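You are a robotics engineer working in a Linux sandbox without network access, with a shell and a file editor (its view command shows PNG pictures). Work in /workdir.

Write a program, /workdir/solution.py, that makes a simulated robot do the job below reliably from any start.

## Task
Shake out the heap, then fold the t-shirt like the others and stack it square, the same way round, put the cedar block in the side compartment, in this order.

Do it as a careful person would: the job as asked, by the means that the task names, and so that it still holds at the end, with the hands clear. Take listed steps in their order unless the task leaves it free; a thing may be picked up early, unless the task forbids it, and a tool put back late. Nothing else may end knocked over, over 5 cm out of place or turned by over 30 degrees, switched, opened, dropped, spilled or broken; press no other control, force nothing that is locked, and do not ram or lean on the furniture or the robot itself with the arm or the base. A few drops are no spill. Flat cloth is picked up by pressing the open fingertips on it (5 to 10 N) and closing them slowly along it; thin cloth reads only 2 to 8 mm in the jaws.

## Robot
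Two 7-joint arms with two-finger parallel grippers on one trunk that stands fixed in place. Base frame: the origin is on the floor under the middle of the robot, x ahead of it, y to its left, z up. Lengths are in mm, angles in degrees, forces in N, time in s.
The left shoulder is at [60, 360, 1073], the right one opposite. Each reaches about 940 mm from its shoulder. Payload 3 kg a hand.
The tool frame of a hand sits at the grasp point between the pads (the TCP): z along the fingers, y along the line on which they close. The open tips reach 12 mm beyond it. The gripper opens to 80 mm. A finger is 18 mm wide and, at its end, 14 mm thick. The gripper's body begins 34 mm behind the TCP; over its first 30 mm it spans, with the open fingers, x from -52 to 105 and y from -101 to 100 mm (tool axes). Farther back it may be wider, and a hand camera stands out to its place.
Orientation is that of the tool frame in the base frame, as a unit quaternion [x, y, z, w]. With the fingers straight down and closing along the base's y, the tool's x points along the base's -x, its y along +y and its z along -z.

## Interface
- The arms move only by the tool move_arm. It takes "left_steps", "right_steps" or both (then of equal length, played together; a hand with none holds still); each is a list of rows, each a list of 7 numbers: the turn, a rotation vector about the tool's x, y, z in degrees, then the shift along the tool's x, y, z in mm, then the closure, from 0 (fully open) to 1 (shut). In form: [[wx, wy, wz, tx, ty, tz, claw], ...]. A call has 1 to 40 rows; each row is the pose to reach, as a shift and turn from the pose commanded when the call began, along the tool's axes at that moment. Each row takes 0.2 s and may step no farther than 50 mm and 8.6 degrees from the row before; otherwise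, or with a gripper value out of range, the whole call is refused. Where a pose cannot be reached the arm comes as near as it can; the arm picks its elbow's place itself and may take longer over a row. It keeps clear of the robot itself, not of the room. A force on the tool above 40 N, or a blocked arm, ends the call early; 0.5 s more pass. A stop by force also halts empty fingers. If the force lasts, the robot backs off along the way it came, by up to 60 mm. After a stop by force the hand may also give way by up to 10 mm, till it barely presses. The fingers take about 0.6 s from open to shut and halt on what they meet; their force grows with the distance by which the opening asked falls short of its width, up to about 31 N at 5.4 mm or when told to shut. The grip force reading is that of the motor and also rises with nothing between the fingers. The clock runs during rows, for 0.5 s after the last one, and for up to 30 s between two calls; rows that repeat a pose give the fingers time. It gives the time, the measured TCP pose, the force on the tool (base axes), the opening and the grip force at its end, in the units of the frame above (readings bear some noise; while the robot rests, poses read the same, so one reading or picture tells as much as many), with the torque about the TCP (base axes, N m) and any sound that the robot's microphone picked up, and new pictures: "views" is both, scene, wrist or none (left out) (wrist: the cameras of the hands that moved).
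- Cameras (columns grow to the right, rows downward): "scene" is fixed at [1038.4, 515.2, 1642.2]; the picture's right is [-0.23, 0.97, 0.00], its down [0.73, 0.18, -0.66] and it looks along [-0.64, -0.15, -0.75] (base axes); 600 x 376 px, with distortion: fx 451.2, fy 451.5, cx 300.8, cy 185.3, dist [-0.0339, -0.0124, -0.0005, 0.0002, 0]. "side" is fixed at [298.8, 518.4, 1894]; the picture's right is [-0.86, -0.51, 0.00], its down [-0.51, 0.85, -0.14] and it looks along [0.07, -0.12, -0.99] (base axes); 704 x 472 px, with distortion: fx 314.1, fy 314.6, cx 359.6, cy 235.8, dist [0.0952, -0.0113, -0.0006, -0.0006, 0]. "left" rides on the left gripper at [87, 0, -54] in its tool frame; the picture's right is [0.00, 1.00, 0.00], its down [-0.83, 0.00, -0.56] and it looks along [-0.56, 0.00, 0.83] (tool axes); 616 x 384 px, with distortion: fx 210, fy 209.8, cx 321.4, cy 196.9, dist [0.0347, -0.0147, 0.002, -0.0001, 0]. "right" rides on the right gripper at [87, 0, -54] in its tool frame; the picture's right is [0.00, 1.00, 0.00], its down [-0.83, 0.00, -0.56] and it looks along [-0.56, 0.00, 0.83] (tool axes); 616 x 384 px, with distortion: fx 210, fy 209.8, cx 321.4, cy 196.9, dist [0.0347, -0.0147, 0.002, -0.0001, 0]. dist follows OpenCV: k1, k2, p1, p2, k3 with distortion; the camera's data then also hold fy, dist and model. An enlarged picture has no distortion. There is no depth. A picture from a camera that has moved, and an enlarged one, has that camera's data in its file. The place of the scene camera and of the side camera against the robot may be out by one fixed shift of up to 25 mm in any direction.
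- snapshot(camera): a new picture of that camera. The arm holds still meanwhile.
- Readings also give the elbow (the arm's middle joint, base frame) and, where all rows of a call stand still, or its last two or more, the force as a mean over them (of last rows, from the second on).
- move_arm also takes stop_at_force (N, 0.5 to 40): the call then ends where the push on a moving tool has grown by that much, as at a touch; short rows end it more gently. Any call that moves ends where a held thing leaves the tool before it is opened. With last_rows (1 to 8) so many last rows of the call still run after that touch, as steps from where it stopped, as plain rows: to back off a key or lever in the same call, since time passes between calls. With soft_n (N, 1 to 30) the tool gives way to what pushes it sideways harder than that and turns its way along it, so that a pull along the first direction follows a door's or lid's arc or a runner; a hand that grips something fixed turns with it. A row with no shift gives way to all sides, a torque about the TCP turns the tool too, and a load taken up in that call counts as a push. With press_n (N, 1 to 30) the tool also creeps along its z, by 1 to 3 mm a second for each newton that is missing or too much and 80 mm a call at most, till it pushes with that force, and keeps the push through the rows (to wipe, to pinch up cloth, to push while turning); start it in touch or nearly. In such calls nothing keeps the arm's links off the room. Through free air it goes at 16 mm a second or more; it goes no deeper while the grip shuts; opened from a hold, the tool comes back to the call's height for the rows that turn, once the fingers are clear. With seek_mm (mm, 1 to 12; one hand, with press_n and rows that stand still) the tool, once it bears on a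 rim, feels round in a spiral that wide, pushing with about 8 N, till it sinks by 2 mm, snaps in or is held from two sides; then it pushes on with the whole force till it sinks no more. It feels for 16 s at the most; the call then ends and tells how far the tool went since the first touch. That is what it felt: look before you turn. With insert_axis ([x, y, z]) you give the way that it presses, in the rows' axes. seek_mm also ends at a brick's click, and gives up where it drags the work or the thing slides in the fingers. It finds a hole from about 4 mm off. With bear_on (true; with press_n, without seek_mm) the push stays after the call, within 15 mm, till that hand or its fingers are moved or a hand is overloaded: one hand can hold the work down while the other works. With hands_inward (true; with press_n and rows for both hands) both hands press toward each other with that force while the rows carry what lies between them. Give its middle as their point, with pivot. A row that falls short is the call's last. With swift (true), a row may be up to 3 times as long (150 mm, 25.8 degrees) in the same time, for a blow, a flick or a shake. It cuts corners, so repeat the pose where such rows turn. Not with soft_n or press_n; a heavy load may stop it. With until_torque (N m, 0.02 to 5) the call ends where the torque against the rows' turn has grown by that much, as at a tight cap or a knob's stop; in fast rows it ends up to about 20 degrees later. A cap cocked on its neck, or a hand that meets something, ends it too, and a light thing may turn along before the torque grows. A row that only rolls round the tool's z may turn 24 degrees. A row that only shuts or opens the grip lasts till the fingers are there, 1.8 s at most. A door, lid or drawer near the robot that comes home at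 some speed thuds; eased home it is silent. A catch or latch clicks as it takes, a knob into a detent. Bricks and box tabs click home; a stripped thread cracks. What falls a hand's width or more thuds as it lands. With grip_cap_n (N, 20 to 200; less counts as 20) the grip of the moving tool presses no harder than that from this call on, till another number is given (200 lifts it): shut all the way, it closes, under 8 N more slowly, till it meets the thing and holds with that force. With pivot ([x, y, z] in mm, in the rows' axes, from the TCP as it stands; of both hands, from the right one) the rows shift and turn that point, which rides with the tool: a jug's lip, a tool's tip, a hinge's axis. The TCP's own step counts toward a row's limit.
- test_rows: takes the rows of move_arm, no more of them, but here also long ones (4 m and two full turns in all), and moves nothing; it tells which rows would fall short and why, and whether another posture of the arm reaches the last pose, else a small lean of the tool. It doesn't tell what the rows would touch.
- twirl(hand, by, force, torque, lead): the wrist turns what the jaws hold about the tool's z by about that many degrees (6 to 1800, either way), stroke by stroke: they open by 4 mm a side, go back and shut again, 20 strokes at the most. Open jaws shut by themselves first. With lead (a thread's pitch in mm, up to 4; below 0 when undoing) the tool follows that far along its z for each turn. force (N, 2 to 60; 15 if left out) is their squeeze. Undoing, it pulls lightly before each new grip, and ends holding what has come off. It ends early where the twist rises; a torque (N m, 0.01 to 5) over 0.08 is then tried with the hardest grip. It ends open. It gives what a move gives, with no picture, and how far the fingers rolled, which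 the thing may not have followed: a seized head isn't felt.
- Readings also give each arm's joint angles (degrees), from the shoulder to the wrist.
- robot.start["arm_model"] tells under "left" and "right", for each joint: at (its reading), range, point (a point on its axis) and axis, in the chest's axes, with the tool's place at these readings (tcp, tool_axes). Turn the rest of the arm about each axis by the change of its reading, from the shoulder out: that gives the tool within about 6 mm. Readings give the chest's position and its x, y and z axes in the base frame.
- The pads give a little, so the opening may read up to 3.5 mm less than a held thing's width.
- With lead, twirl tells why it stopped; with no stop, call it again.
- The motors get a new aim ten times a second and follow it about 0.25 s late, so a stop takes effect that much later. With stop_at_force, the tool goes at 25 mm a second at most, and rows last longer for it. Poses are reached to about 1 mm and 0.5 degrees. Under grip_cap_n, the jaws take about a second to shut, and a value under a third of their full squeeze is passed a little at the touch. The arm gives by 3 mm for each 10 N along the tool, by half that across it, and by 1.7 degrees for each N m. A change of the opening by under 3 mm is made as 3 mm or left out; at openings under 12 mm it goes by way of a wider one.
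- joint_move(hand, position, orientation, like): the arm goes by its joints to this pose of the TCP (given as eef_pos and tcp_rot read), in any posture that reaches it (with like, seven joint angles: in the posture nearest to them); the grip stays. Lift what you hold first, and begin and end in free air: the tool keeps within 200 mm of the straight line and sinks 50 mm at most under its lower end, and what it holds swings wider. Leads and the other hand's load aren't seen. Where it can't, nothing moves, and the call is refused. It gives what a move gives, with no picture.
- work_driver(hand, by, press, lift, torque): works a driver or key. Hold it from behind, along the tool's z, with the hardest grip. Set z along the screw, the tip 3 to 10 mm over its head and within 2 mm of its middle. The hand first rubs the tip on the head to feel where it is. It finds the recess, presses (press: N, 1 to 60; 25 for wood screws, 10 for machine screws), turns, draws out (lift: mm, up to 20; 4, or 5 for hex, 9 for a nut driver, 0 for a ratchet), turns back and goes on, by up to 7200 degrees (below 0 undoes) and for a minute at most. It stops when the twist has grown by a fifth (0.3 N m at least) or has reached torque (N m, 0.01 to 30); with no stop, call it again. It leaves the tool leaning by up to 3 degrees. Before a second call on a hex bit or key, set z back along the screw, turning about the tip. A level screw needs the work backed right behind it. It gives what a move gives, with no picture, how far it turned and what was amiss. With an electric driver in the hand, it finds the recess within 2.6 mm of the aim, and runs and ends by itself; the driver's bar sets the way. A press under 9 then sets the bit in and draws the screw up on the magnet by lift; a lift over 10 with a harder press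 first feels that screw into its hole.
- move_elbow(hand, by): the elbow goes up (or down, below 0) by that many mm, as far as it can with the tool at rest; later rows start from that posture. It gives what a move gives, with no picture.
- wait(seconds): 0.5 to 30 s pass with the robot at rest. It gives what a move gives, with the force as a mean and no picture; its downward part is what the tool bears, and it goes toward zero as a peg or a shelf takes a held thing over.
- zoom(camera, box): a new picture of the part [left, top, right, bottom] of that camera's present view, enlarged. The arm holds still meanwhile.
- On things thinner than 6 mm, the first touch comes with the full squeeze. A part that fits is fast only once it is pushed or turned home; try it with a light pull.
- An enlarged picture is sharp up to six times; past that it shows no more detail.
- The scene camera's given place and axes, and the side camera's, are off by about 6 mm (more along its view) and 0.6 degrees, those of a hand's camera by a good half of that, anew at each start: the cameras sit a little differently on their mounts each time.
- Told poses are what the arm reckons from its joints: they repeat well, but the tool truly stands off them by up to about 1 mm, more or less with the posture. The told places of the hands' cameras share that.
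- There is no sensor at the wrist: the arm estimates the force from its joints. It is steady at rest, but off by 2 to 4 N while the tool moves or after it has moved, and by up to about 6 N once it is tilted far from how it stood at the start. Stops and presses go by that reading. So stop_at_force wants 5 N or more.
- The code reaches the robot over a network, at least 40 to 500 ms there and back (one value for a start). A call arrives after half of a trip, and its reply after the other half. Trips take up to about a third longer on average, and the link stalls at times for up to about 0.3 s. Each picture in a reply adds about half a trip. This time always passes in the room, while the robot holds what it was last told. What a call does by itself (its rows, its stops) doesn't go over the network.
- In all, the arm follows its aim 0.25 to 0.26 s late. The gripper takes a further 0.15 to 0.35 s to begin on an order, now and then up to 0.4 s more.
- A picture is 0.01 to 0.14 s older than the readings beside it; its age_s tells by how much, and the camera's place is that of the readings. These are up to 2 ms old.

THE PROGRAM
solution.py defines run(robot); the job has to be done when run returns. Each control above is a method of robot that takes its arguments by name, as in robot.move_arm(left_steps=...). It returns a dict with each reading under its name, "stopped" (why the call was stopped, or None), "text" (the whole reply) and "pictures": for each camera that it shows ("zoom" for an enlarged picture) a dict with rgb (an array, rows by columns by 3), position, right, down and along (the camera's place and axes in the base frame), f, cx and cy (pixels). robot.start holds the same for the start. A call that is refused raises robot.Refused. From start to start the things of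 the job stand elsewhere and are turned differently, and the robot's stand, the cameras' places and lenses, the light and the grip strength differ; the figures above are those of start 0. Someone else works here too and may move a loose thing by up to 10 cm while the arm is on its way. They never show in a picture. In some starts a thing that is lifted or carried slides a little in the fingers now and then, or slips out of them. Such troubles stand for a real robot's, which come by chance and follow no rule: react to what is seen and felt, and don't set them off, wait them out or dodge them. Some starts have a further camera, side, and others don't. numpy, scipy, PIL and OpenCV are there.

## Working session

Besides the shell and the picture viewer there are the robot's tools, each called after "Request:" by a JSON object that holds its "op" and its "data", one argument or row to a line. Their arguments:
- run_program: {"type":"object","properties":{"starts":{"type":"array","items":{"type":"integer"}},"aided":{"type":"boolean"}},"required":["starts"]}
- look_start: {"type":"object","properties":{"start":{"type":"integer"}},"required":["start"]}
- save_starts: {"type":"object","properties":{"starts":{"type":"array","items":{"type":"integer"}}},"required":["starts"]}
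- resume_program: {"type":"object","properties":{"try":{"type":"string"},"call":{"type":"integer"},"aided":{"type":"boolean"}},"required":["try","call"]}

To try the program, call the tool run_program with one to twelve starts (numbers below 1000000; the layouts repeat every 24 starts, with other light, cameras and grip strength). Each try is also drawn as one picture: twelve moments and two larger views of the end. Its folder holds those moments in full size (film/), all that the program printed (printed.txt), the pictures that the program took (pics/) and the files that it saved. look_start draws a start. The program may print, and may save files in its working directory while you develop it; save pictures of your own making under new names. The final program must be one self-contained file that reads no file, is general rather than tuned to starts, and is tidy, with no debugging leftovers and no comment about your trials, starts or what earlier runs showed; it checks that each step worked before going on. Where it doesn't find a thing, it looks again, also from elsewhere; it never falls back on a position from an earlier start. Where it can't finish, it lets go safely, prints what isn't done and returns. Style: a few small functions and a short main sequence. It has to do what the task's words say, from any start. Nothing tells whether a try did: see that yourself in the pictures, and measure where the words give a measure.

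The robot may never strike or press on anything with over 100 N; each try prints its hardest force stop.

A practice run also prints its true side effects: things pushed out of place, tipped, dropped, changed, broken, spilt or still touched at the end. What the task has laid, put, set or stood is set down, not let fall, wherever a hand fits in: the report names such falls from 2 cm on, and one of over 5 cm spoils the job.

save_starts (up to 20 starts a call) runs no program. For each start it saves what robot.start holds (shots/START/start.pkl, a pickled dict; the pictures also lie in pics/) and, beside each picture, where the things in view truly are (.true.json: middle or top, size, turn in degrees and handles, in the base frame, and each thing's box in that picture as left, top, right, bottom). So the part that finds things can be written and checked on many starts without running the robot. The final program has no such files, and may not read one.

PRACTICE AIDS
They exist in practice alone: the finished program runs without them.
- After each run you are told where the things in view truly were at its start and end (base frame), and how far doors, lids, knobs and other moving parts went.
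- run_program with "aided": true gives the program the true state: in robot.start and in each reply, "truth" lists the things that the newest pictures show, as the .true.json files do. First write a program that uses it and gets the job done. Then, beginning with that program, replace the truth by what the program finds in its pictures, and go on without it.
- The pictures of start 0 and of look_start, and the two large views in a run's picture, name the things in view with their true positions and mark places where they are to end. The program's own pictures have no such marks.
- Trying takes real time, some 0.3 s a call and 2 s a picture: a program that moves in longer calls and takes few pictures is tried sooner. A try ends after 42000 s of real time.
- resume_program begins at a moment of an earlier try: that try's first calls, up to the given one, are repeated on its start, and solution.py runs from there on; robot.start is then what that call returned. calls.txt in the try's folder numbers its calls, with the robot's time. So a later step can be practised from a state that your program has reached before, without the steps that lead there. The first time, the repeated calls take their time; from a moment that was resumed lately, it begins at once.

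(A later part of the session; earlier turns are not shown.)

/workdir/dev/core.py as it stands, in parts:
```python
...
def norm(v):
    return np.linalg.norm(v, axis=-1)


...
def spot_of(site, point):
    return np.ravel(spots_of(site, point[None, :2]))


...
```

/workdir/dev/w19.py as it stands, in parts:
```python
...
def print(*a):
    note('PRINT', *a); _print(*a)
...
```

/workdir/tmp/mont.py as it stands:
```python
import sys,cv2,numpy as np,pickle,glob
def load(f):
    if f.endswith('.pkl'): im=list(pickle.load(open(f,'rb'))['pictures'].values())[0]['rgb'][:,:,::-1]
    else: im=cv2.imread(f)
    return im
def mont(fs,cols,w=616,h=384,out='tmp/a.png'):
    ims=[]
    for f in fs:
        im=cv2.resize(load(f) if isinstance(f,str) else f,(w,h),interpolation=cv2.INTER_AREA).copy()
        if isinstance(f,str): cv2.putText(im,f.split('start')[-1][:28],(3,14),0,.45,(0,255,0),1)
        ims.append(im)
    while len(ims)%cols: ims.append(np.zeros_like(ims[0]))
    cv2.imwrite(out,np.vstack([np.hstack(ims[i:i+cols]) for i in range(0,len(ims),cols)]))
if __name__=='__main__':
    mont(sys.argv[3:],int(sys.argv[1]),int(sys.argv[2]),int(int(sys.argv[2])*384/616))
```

View /workdir/tmp/a.png

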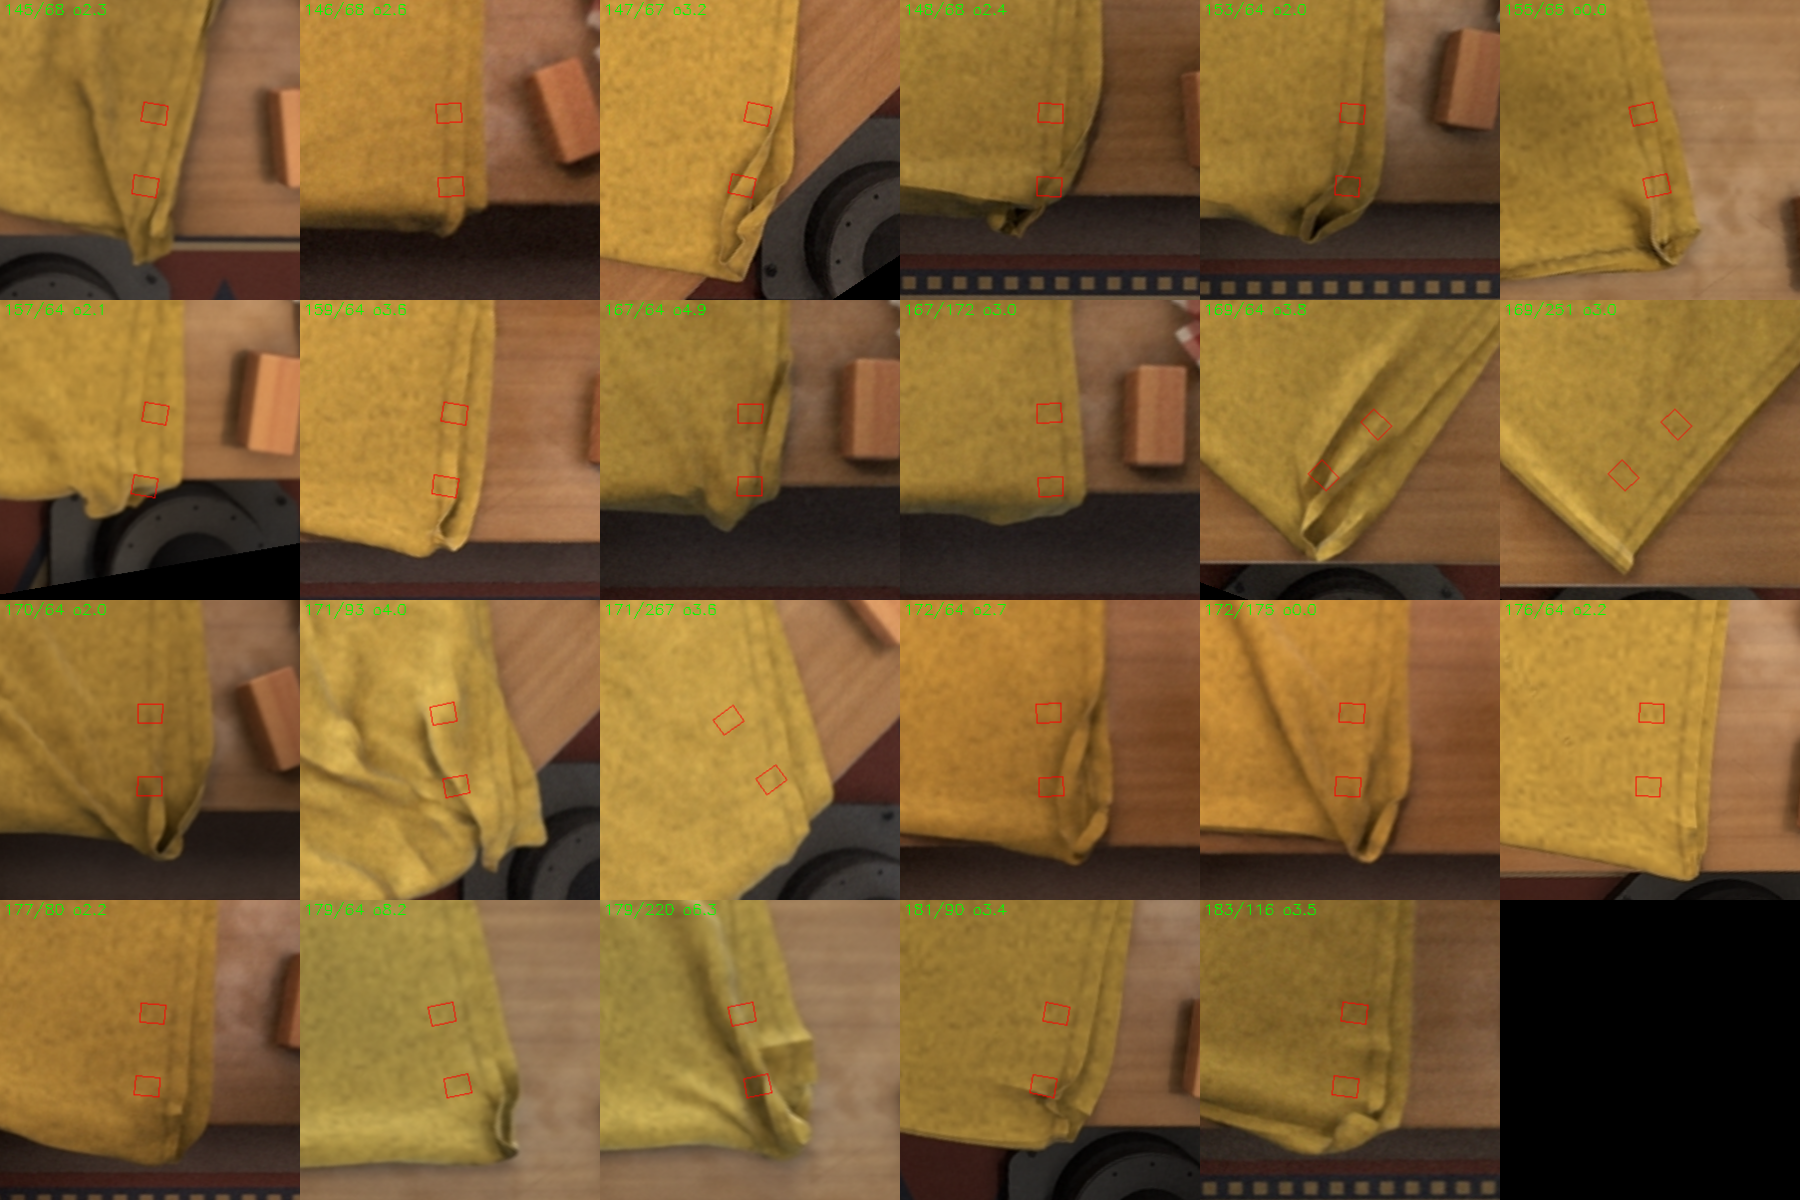

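```bash
cd /workdir && cat > tmp/h3.py <<'E'
from lib import *
def T(l):
    v=[float(x) for x in re.findall(r'-?\d+\.?\d*',l.split('None' if 'None' in l else ('right' if 'right' in l else 'left'))[1])]
    return np.array(v[:15]).reshape(5,3) if len(v)>=15 else None
def hands(l): return {h:(np.array(p.split(),float),float(o)) for h,p,o in re.findall(r'([LR])\[(.*?)\].*? o([\d.]+)',l)}
K=('H0','H1','S2','S3','N')
for run in sys.argv[1:]:
  for d in sorted(glob.glob(f'runs/{run}_start*')):
    n=int(d.split('start')[1]); L=open(d+'/log.txt').read().split('\n'); why='heap'
    for k,l in enumerate(L):
      if l.startswith('AGAIN'): why=l[6:30]
      if l.startswith('tip right'):
        s=max(j for j in range(k) if L[j].startswith(('site','AGAIN','tip')))
        if not L[s].startswith('site'): continue
        site=np.array(re.search(r'\[(.*?)\]',L[s])[1].split(),float)[:3]
        ev=[(T(L[j]),list(hands(L[j+1]).items())[0]) for j in range(s,k) if 'move_arm None' in L[j] and T(L[j]) is not None and hands(L[j+1])]
        if len(ev)<3: continue
        t,(h,(p,o))=ev[-3]; ln=p[2]-t[:,2]; a,b=np.argsort(-ln)[:2]
        f=lambda q:str(np.int32([*spot_of(site,q),q[2]-780]))
        q=np.array(re.search(r'\[(.*?)\]',l)[1].split(),float); e=ev[-1][0]
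        print(n,f'{why:24s}',h,K[a],int(ln[a]),K[b],int(ln[b]),'| at',int(ev[-2][1][1][0][2]-780),f(ev[-2][0][a]),'| end',f(e[a]),f(e[b]),'pinch',np.int32(spot_of(site,q)),'TUCK' if norm(e[a,:2]-q)>35 else '')
E
python3 tmp/h3.py 018 019 | sed -E 's/\[ +/[/g; s/([0-9]) +/\1 /g'
```

```text
144 heap                     L H0 245 H1 240 | at 306 [-46 -15 72] | end [108 -3 2] [125 -7 1] pinch [94 11] 
144 an arm could not get whe L H1 469 S2 460 | at 479 [37 34 10] | end [114 47 -84] [49 -115 10] pinch [72 -39] TUCK
144 the shirt does not lie f L H0 449 H1 360 | at 479 [90 -42 38] | end [87 -36 2] [167 19 8] pinch [95 -10] 
145 heap                     R H0 252 H1 245 | at 305 [-35 -19 54] | end [63 -37 4] [96 -36 2] pinch [82 -27] 
146 heap                     R H0 235 H1 134 | at 305 [-38 -21 67] | end [70 -26 7] [205 -11 2] pinch [83 -19] 
147 heap                     L H0 246 H1 245 | at 303 [-96 -50 81] | end [58 -17 3] [87 -17 1] pinch [79 -17] 
148 heap                     R H0 249 H1 113 | at 305 [-48 -35 55] | end [71 -23 5] [225 42 9] pinch [105 -17] 
148 the folded shirt does no L H0 463 H1 364 | at 478 [103 -1 27] | end [72 -6 2] [207 8 2] pinch [63 -18] 
152 heap                     R H0 254 H1 243 | at 303 [-16 3 48] | end [101 1 2] [131 2 2] pinch [98 1] 
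152 stopped in row 21 (left  L S3 429 H0 339 | at 391 [46 -47 1] | end [83 -52 1] [75 -53 5] pinch [55 0] TUCK
153 heap                     R H0 248 H1 139 | at 306 [-31 1 55] | end [77 2 8] [217 5 2] pinch [91 5] 
153 the collar does not show L H0 439 H1 406 | at 482 [59 39 37] | end [90 49 7] [108 66 24] pinch [105 50] 
153 an arm could not get whe L H0 440 H1 398 | at 481 [-4 -9 36] | end [60 -13 11] [86 38 22] pinch [73 56] TUCK
155 heap                     R H0 255 H1 248 | at 303 [-2 -91 57] | end [88 -97 3] [125 -65 2] pinch [104 -77] 
157 heap                     R H0 230 H1 141 | at 306 [-55 19 74] | end [92 21 6] [225 19 1] pinch [93 23] 
157 the sides are not folded R H0 406 H1 372 | at 480 [94 72 84] | end [141 74 1] [159 111 2] pinch [118 70] 
159 heap                     R H0 243 H1 236 | at 303 [-61 -60 61] | end [62 -74 9] [104 -64 2] pinch [85 -63] 
159 the folded shirt does no L H0 438 H1 394 | at 479 [127 57 57] | end [117 70 2] [141 147 5] pinch [118 68] 
159 the hands hold the shirt L H0 468 S3 385 | at 480 [-12 -48 7] | end [26 -123 7] [160 3 10] pinch [55 -114] 
159 stopped in row 4 (right  L S3 393 N 311 | at 405 [-7 -28 3] | end [34 6 11] [135 -33 2] pinch [46 18] 
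167 heap                     R H0 240 H1 147 | at 307 [-32 -41 68] | end [81 -34 7] [190 0 2] pinch [94 -24] 
167 the collar does not show L H0 451 H1 376 | at 480 [75 6 36] | end [100 19 2] [186 95 3] pinch [106 -1] 
168 heap                     L H0 254 H1 244 | at 274 [46 5 16] | end [174 25 2] [165 -23 10] pinch [193 -20] TUCK
168 the shirt does not lie f L H1 517 S2 488 | at 514 [41 48 2] | end [96 49 -104] [19 -21 10] pinch [58 -6] TUCK
168 both hem corners came up L S2 418 H1 354 | at 516 [32 29 86] | end [160 49 1] [268 -82 2] pinch [158 32] 
169 heap                     R H0 253 H1 244 | at 274 [-29 -21 20] | end [112 -59 12] [139 -50 2] pinch [129 -49] 
169 forced ['Traceback (most L H0 438 H1 382 | at 516 [-48 116 90] | end [67 102 8] [140 -20 2] pinch [81 94] 
169 both hem corners came up L H0 480 H1 442 | at 513 [-2 -8 31] | end [13 -54 6] [92 -20 1] pinch [28 -57] 
169 both hem corners came up L H0 454 S3 444 | at 515 [-26 29 60] | end [42 21 2] [118 10 1] pinch [62 17] 
170 heap                     R H0 249 H1 243 | at 277 [-10 -22 27] | end [111 -56 5] [133 -47 2] pinch [160 -39] TUCK
170 the sides are not folded L H1 305 S2 282 | at 514 [-79 -22 208] | end [219 -83 5] [317 -88 1] pinch [173 -4] TUCK
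170 both hem corners came up L H1 408 H0 331 | at 515 [2 35 108] | end [131 9 1] [195 -14 8] pinch [88 31] TUCK
170 both hem corners came up L H1 486 S2 426 | at 515 [-14 52 31] | end [-4 13 1] [169 30 6] pinch [13 -14] 
170 the shirt does not lie f L H1 456 H0 417 | at 515 [-10 8 57] | end [54 -18 9] [140 20 6] pinch [67 -13] 
171 heap                     L H0 232 S3 122 | at 274 [-82 -25 64] | end [140 19 8] [256 -52 1] pinch [160 30] 
171 the folded shirt does no L H0 453 H1 415 | at 513 [-120 -6 70] | end [26 -29 2] [104 -49 5] pinch [27 21] TUCK
171 the hem does not lie fla L H0 463 H1 365 | at 516 [-82 -45 52] | end [12 -51 2] [233 -16 2] pinch [23 -47] 
172 heap                     R H0 251 H1 239 | at 274 [-21 -39 21] | end [104 -45 8] [142 -41 1] pinch [124 -33] 
172 the folded shirt does no L H0 450 H1 384 | at 514 [-101 -3 78] | end [36 -53 12] [163 -41 8] pinch [51 -38] 
172 the fingers caught no cl L H0 494 S3 381 | at 514 [0 45 27] | end [31 26 9] [134 -36 27] pinch [52 22] 
173 heap                     R H1 119 S3 114 | at 274 [16 2 154] | end [251 -10 2] [263 -73 1] pinch [252 77] TUCK
173 both hem corners came up L H1 467 H0 413 | at 515 [-17 6 48] | end [42 5 2] [183 -5 2] pinch [55 5] 
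173 the shirt lies the wrong L H0 472 H1 376 | at 514 [-31 0 41] | end [48 8 2] [133 2 39] pinch [62 0] 
173 the shirt does not lie f L H0 506 S3 467 | at 516 [-9 70 8] | end [-29 39 -43] [58 -9 1] pinch [6 -12] TUCK
173 the shirt does not lie f L H0 507 S3 467 | at 516 [40 19 23] | end [39 20 2] [42 42 6] pinch [35 32] 
176 heap                     R H0 240 S3 132 | at 276 [-49 3 35] | end [107 -26 8] [257 -77 1] pinch [124 -22] 
176 a finger came down on so R H0 435 H1 399 | at 516 [63 -4 86] | end [194 -29 2] [199 21 2] pinch [179 -34] 
176 both hem corners came up L H0 390 H1 386 | at 529 [6 97 126] | end [161 99 21] [107 14 14] pinch [122 25] TUCK
176 the shirt does not lie f R S3 454 N 350 | at 514 [-57 -60 57] | end [111 -42 1] [149 40 16] pinch [66 -79] TUCK
177 heap                     R H0 245 H1 143 | at 275 [-36 3 28] | end [109 11 2] [235 -2 2] pinch [126 18] 
177 the collar does not show L H0 410 H1 389 | at 513 [15 102 65] | end [98 75 4] [89 2 9] pinch [94 -24] TUCK
177 the shirt does not lie f L H1 483 S2 453 | at 514 [-51 18 27] | end [-24 -14 1] [116 67 12] pinch [2 -22] 
177 the shirt does not lie f L H1 495 S2 456 | at 515 [-59 56 19] | end [-31 36 -20] [73 7 1] pinch [14 8] TUCK
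178 heap                     R H0 246 H1 241 | at 272 [-32 -34 26] | end [116 -55 6] [139 -42 2] pinch [150 -43] TUCK
178 the shirt does not lie f R S2 412 N 363 | at 516 [-30 18 99] | end [126 76 1] [229 69 1] pinch [124 14] TUCK
178 the shirt lies the wrong R S3 391 H0 382 | at 514 [-89 32 122] | end [111 25 1] [135 75 9] pinch [119 33] 
178 the shirt does not lie f L H0 457 S3 393 | at 515 [2 13 58] | end [140 -18 2] [195 -55 2] pinch [146 17] TUCK
178 the shirt does not lie f L H0 508 S3 447 | at 514 [-26 65 14] | end [-20 20 2] [57 -68 13] pinch [5 12] 
179 heap                     R H0 258 H1 253 | at 273 [-49 -59 23] | end [102 -71 10] [125 -66 1] pinch [120 -53] 
179 the folded shirt does no L H0 454 H1 407 | at 515 [17 62 68] | end [87 36 2] [116 1 2] pinch [96 -2] TUCK
179 both hem corners came up R H0 467 S3 372 | at 514 [21 0 54] | end [108 -23 4] [155 -60 34] pinch [117 -30] 
181 heap                     R H0 228 S3 136 | at 276 [-50 30 46] | end [104 0 2] [244 -70 1] pinch [124 5] 
181 an arm could not get whe R H0 209 S3 208 | at 273 [-13 11 63] | end [160 -13 2] [150 16 3] pinch [160 16] 
181 the shirt does not lie f L S3 492 N 425 | at 530 [-74 20 37] | end [31 76 -67] [161 19 2] pinch [58 65] 
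183 heap                     R H0 242 S3 109 | at 274 [-32 -34 30] | end [106 -18 6] [269 -80 1] pinch [131 -17] 
183 both hem corners came up L H0 484 S3 377 | at 515 [-32 11 30] | end [35 -44 4] [184 40 1] pinch [57 -37] 
```

```bash
cd /workdir && cat dev/core.py
```

```text
"""Shake out a t-shirt, fold it, stack it on the pile and put the cedar block away.

Lengths are in mm and angles in degrees, in the base frame; heights count from the table top.
A hand's pose is the vector [x, y, z, yaw, lean_x, lean_y, claw]: yaw is the heading in which its
camera looks, and the lean is the level direction in which its fingers point, times their angle
from straight down. A site is [x, y, heading]; a spot is (ahead, leftward) from a site.
"""
from contextlib import suppress

import cv2
import numpy as np
from scipy import ndimage
from scipy.spatial.transform import Rotation

TABLE = 780.0
TRAY_HEIGHT, TRAY_FLOOR, TRAY_WALL, COMPARTMENT = 22, 5, 146, 113
PILE_HEIGHT, FOLDED_SIZE = 46, np.array([229, 189])
BLOCK = (70, 34, 22)
DIAGONAL, SLEEVE_SPAN = 483, 450
STRIP_WIDTH, FOLD_LINE, LAYING = 166, 226, (121, -86)
LIFT_GAP, LIFT_TILT, LIFT_SKEW = 106, 14, -2
STRIP_AREA, TRAY_AREA = ((-200, 226), (-88, 88)), ((-150, 155), (-150, 150))
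PATIENCE_S = 750

HANDS = ("left", "right")
SIDE = {"left": 1, "right": -1}
OTHER = {"left": "right", "right": "left"}
SHOULDER = {h: np.array([60.0, 360.0 * SIDE[h], 1073.0]) for h in HANDS}
MAX_SPAN = 706.0
CAMERA = np.array([87, 0, -54])
HAND_CORNERS = np.array([[x, y, z] for x, w, z in ((-32, 101, -34), (32, 101, -34), (105, 30, -38), (-52, 25, -34))
                         for y in (-w, w)], float)
OPEN, WIDE, PINCH, LOOSE, SHUT = 0.0, 0.15, 0.5, 0.7, 1.0


class Failure(Exception):
    """A step did not work."""


# ---------------------------------------------------------------- geometry

def norm(v):
    return np.linalg.norm(v, axis=-1)


def unit(v):
    return np.asarray(v, float) / np.maximum(norm(v), 1e-9)[..., None]


def way(angle):
    return np.stack([np.cos(np.radians(angle)), np.sin(np.radians(angle))], -1)


def heading(v):
    return np.degrees(np.arctan2(v[1], v[0]))


def wrap(angle, period=360):
    return (angle + period / 2) % period - period / 2


def above(xy, height):
    return np.array([xy[0], xy[1], TABLE + height])


def places(site, spots):
    """Where a list of spots lies, for one site or for many."""
    spots, angle = np.asarray(spots, float), site[..., 2:]
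    return site[..., None, :2] + spots[:, :1] * way(angle) + spots[:, 1:] * way(angle + 90)


def place(site, ahead, aside=0):
    return places(site, [(ahead, aside)])[..., 0, :]


def site_at(site, ahead, aside=0, turn=0):
    return np.concatenate([place(site, ahead, aside), site[..., 2:] + turn], -1)


def spots_of(site, points):
    """(ahead, leftward) of a list of points, from one site or from many."""
    offset = points - site[..., None, :2]
    return [(offset * way(site[..., 2:] + turn)).sum(-1) for turn in (0, 90)]


def spot_of(site, point):
    return np.ravel(spots_of(site, point[None, :2]))


def grid(ahead, aside):
    aheads, asides = (np.linspace(*ends, int(np.ptp(ends) / 30) + 2) for ends in (ahead, aside))
    return [(a, b) for a in aheads for b in asides]


def outside(site, ahead, aside, points):
    """How far points lie outside a rectangle of spots."""
    a, b = spots_of(site, points)
    return np.max([min(ahead) - a, a - max(ahead), min(aside) - b, b - max(aside)], 0)


# ---------------------------------------------------------------- poses

def pose(point, yaw, lean=(0, 0), claw=OPEN):
    return np.array([*point, yaw, *lean, claw], float)


def shifted(q, by=(0, 0, 0), claw=None):
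    return pose(q[:3] + by, q[3], q[4:6], q[6] if claw is None else claw)


def rotation(q):
    lean = cv2.Rodrigues(np.radians([q[5], -q[4], 0.0]))[0]
    (c, s) = way(q[3])
    return lean @ np.array([[-c, -s, 0], [-s, c, 0], [0, 0, -1]])


def radius(hand, point):
    return norm(np.asarray(point)[..., :2] - SHOULDER[hand][:2])


def azimuth(hand, point):
    return heading(point[:2] - SHOULDER[hand][:2])


def span(hand, q):
    """Distance from the shoulder to the wrist's middle."""
    fingers = rotation(q)[:, 2]
    flange = q[:3] - 207 * fingers - SHOULDER[hand]
    along = flange @ fingers
    return np.hypot(along, norm(flange - along * fingers) - 88)


def feasible_yaw(hand, point, yaw):
    """The nearest yaw that the last joint allows."""
    out = azimuth(hand, point)
    return out + SIDE[hand] * np.clip(SIDE[hand] * (yaw - out), -180, 90)


def posture(hand, q):
    """Joint angles that reach about this pose with the elbow straight up."""
    fingers = rotation(q)[:, 2]
    flange = q[:3] - 207 * fingers - SHOULDER[hand]
    tilt = q[4:6] @ unit(flange[:2])
    wrist = np.array([norm(flange[:2]), flange[2]]) - 88 * way(tilt)
    far = np.clip(norm(wrist), 200, 718)
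    upper = 75.4 - heading(wrist) - np.degrees(np.arccos((far ** 2 - 47624) / (653.2 * far)))
    elbow = 206.8 - np.degrees(np.arccos((260960 - far ** 2) / 256577))
    return [-SIDE[hand] * heading(flange), upper, 0, elbow, 0, 180 - upper - elbow + tilt,
            SIDE[hand] * (q[3] - azimuth(hand, q))]


def reaching(hand, point, yaw, floor=0, lean=(0, 0)):
    """The holding pose at a point that leans outward no more than it must, drawn in if it is too far off."""
    out = way(azimuth(hand, point))
    for pull in range(0, 400, 5):
        for angle in range(3, int(45 + (point[2] - TABLE) / 6), 3):
            q = pose(point - [*(out * pull), 0], feasible_yaw(hand, point, yaw), lean + out * angle, SHUT)
            q[2] = max(q[2], TABLE + floor + 8 - (HAND_CORNERS @ rotation(q)[2]).min())
            if span(hand, q) < MAX_SPAN:
                return q
    raise Failure("a place is out of reach")


def gripping(hand, point, closing, yaw_wish, twist=90, tilts=range(-36, 25, 3)):
    """The pose whose fingertips come down level at a point and close along a heading, give or take a twist."""
    options = []
    for off in range(-twist, twist + 1, 10):
        for yaw in wrap(closing + 90, 180) + off + np.arange(-360, 361, 180):
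            for tilt in tilts if abs(feasible_yaw(hand, point, yaw) - yaw) < 10 else ():
                q = pose(point, yaw, way(yaw) * tilt, PINCH)
                strain = max(span(hand, q) - MAX_SPAN, 0)
                if strain < 12:
                    options.append((2 * abs(off) + abs(tilt) + 0.4 * abs(wrap(yaw - yaw_wish)) + 5 * strain, q))
    if not options:
        raise Failure("a place to grip is out of reach")
    return min(options, key=lambda option: option[0])[1]


def viewing(hand, target, height, yaw=None):
    """The pose whose camera looks at a point from as nearly overhead as the arm reaches."""
    out = way(azimuth(hand, target))
    yaw = azimuth(hand, target) if yaw is None else feasible_yaw(hand, target, yaw)
    for back in range(int(min(radius(hand, target) - 400, 0)), 900, 15):
        q = pose((0, 0, 0), yaw, out * np.degrees(np.arctan2(back, height)) - 21 * way(yaw))
        q[:3] = target + [*(-out * back), height] - rotation(q) @ CAMERA
        if span(hand, q) < MAX_SPAN - 15:
            return q
    raise Failure("a place is too far off to look at")


# ---------------------------------------------------------------- motion

def rows_between(start, stop, step):
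    """Rows from one pose of each hand to another; they are short where a hand comes down near the table."""
    change, shares = stop - start, np.linspace(0, 1, 100)
    size = np.maximum(norm(change[:, :3]), 5.7 * (abs(change[:, 3]) + norm(change[:, 4:6])) * min(step / 30, 1)).max()
    low = np.maximum(TABLE + 75 - start[:, 2] - shares[:, None] * change[:, 2], 0).max(1)
    count = shares * size / step + (np.maximum.accumulate(low) - low[0]) / 25
    rows = start + np.interp(np.linspace(0, count[-1], int(count[-1]) + 2)[1:], count, shares)[:, None, None] * change
    rows[:, :, 6] = stop[:, 6]
    return list(rows)


class Arms:
    """The robot, moved through lists of poses."""

    def __init__(self, robot):
        self.robot, self.reply = robot, robot.start
        self.claw = dict.fromkeys(HANDS, OPEN)
        self.lens = {h: self.photo(h) for h in HANDS}

    def call(self, control, **arguments):
        try:
            return getattr(self.robot, control)(**arguments)
        except self.robot.Refused as refusal:
            raise Failure(refusal) from None

    def __getitem__(self, hand):
        """The hand's measured pose."""
        point = np.array(self.reply[hand + "_eef_pos"], float)
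        axes = Rotation.from_quat(self.reply[hand + "_tcp_rot"]).as_matrix()
        lean = unit(axes[:2, 2]) * np.degrees(np.arctan2(norm(axes[:2, 2]), -axes[2, 2]))
        upright = rotation(pose(point, 0, lean)).T @ axes
        guess = azimuth(hand, point) + SIDE[hand] * self.reply[hand + "_joint angles"][6]
        return pose(point, guess + wrap(-heading(upright[:, 0]) - guess), lean, self.claw[hand])

    def opening(self, hand):
        return self.reply[hand + "_opening"]

    def holds(self, hand, least=0.35):
        return self.claw[hand] == SHUT and self.opening(hand) > least

    def grip(self, hands, claw):
        """Open or shut the fingers and move nothing else."""
        self.reply = self.call("move_arm", **{h + "_steps": [[0, 0, 0, 0, 0, 0, claw]] for h in hands})
        self.claw.update(dict.fromkeys(hands, claw))

    def play(self, paths, **options):
        """Run equally long lists of up to 40 poses, one a row. Returns why they were stopped, if so."""
        steps = {}
        for hand, path in paths.items():
            now = self[hand]
            axes = rotation(now)
            steps[hand + "_steps"] = [[*Rotation.from_matrix(axes.T @ rotation(q)).as_rotvec(degrees=True).tolist(),
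                                       *((q[:3] - now[:3]) @ axes).tolist(), float(q[6])] for q in path]
        self.reply = self.call("move_arm", **steps, **options)
        self.claw.update({hand: path[-1][6] for hand, path in paths.items()})
        return self.reply["stopped"]

    def part_elbows(self):
        """If the arms have just been in each other's way, swing the elbows outward. Returns whether they were."""
        cramped = "other arm" in self.reply["text"]
        for hand in HANDS if cramped else ():
            aside = SIDE[hand] * spot_of(np.array([*SHOULDER[hand][:2], azimuth(hand, self[hand])]), np.array(self.reply[hand + "_elbow"]))[1]
            note("elbow", hand, round(aside))
            if aside < 130:
                with suppress(Failure):
                    self.reply = self.call("move_elbow", hand=hand, by=-25)
        return cramped

    def move(self, goals, step=45.0, **options):
        """Take each hand through its list of poses, all in step. Returns True if a touch ended the move."""
        hands = list(goals)
        stops = np.stack([goals[h] for h in hands], 1)
        if step > 48:
            options["swift"] = True
        for _ in range(6):
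            rows, legs = [np.array([self[h] for h in hands])], []
            for leg, stop in enumerate(stops):
                rows += rows_between(rows[-1], stop, step)
                legs += [leg] * (len(rows) - 1 - len(legs))
            rows = np.array(rows[1:41])
            stopped = self.play(dict(zip(hands, rows.swapaxes(0, 1))), **options)
            if not self.part_elbows() and stopped:
                if "stop_at_force" in options:
                    return True
                raise Failure(stopped)
            miss = norm(np.concatenate([rows, stops[-1:]])[:, :, :4] - [self[h][:4] for h in hands]).max(1)
            if miss[-1] < 10 and len(legs) <= 40:
                return False
            stops = stops[legs[np.argmin(miss[:-1])]:]
        raise Failure("an arm could not get where it was to go")

    def go(self, hand, q):
        """Take an empty hand to a pose in free air, by the joints if it has to turn far or its elbow has sunk."""
        if self[hand][2] < TABLE + 100:
            self.move({hand: [shifted(self[hand], (0, 0, 100))]})
        joints = self.reply[hand + "_joint angles"]
        if abs(q[3] - self[hand][3]) > 70 or abs(joints[2] * np.sin(np.radians(joints[1]))) > 12:
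            with suppress(Failure):
                self.reply = self.call("joint_move", hand=hand, position=q[:3].tolist(), like=[float(a) for a in posture(hand, q)],
                                       orientation=Rotation.from_matrix(rotation(q)).as_quat().tolist())
                if norm(self[hand][:3] - q[:3]) < 10 and self.claw[hand] == q[6]:
                    return
        self.move({hand: [q]}, step=90)

    def let_go(self, hands):
        """Open the fingers a little, and fully once they are clear."""
        self.grip(hands, LOOSE)
        clear = {h: shifted(self[h], (0, 0, 15) - 45 * rotation(self[h])[:, 2]) for h in hands}
        with suppress(Failure):
            self.move({h: [q, shifted(q, (0, 0, 70), OPEN)] for h, q in clear.items()})

    def photo(self, hand, centre=None, size=0):
        """A picture from a hand's camera, enlarged round a circle if one is given."""
        if centre is None:
            return self.call("snapshot", camera=hand)["pictures"][hand]
        q = self[hand]
        axes = rotation(q)
        camera = dict(self.lens[hand], position=q[:3] + axes @ CAMERA,
                      right=axes[:, 1], down=axes @ [-0.83, 0, -0.56], along=axes @ [-0.56, 0, 0.83])
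        pixels = project(camera, [centre + [*(way(a) * size), 0] for a in range(0, 360, 30)])
        frame = np.array(camera["rgb"].shape[1::-1])
        half = frame * np.clip((np.ptp(pixels, axis=0) / frame).max(), 0.17, 1) / 2
        middle = np.clip((pixels.min(0) + pixels.max(0)) / 2, half, frame - half)
        box = np.round([*(middle - half), *(middle + half)]).astype(int).tolist()
        return self.call("zoom", camera=hand, box=box)["pictures"]["zoom"]
```

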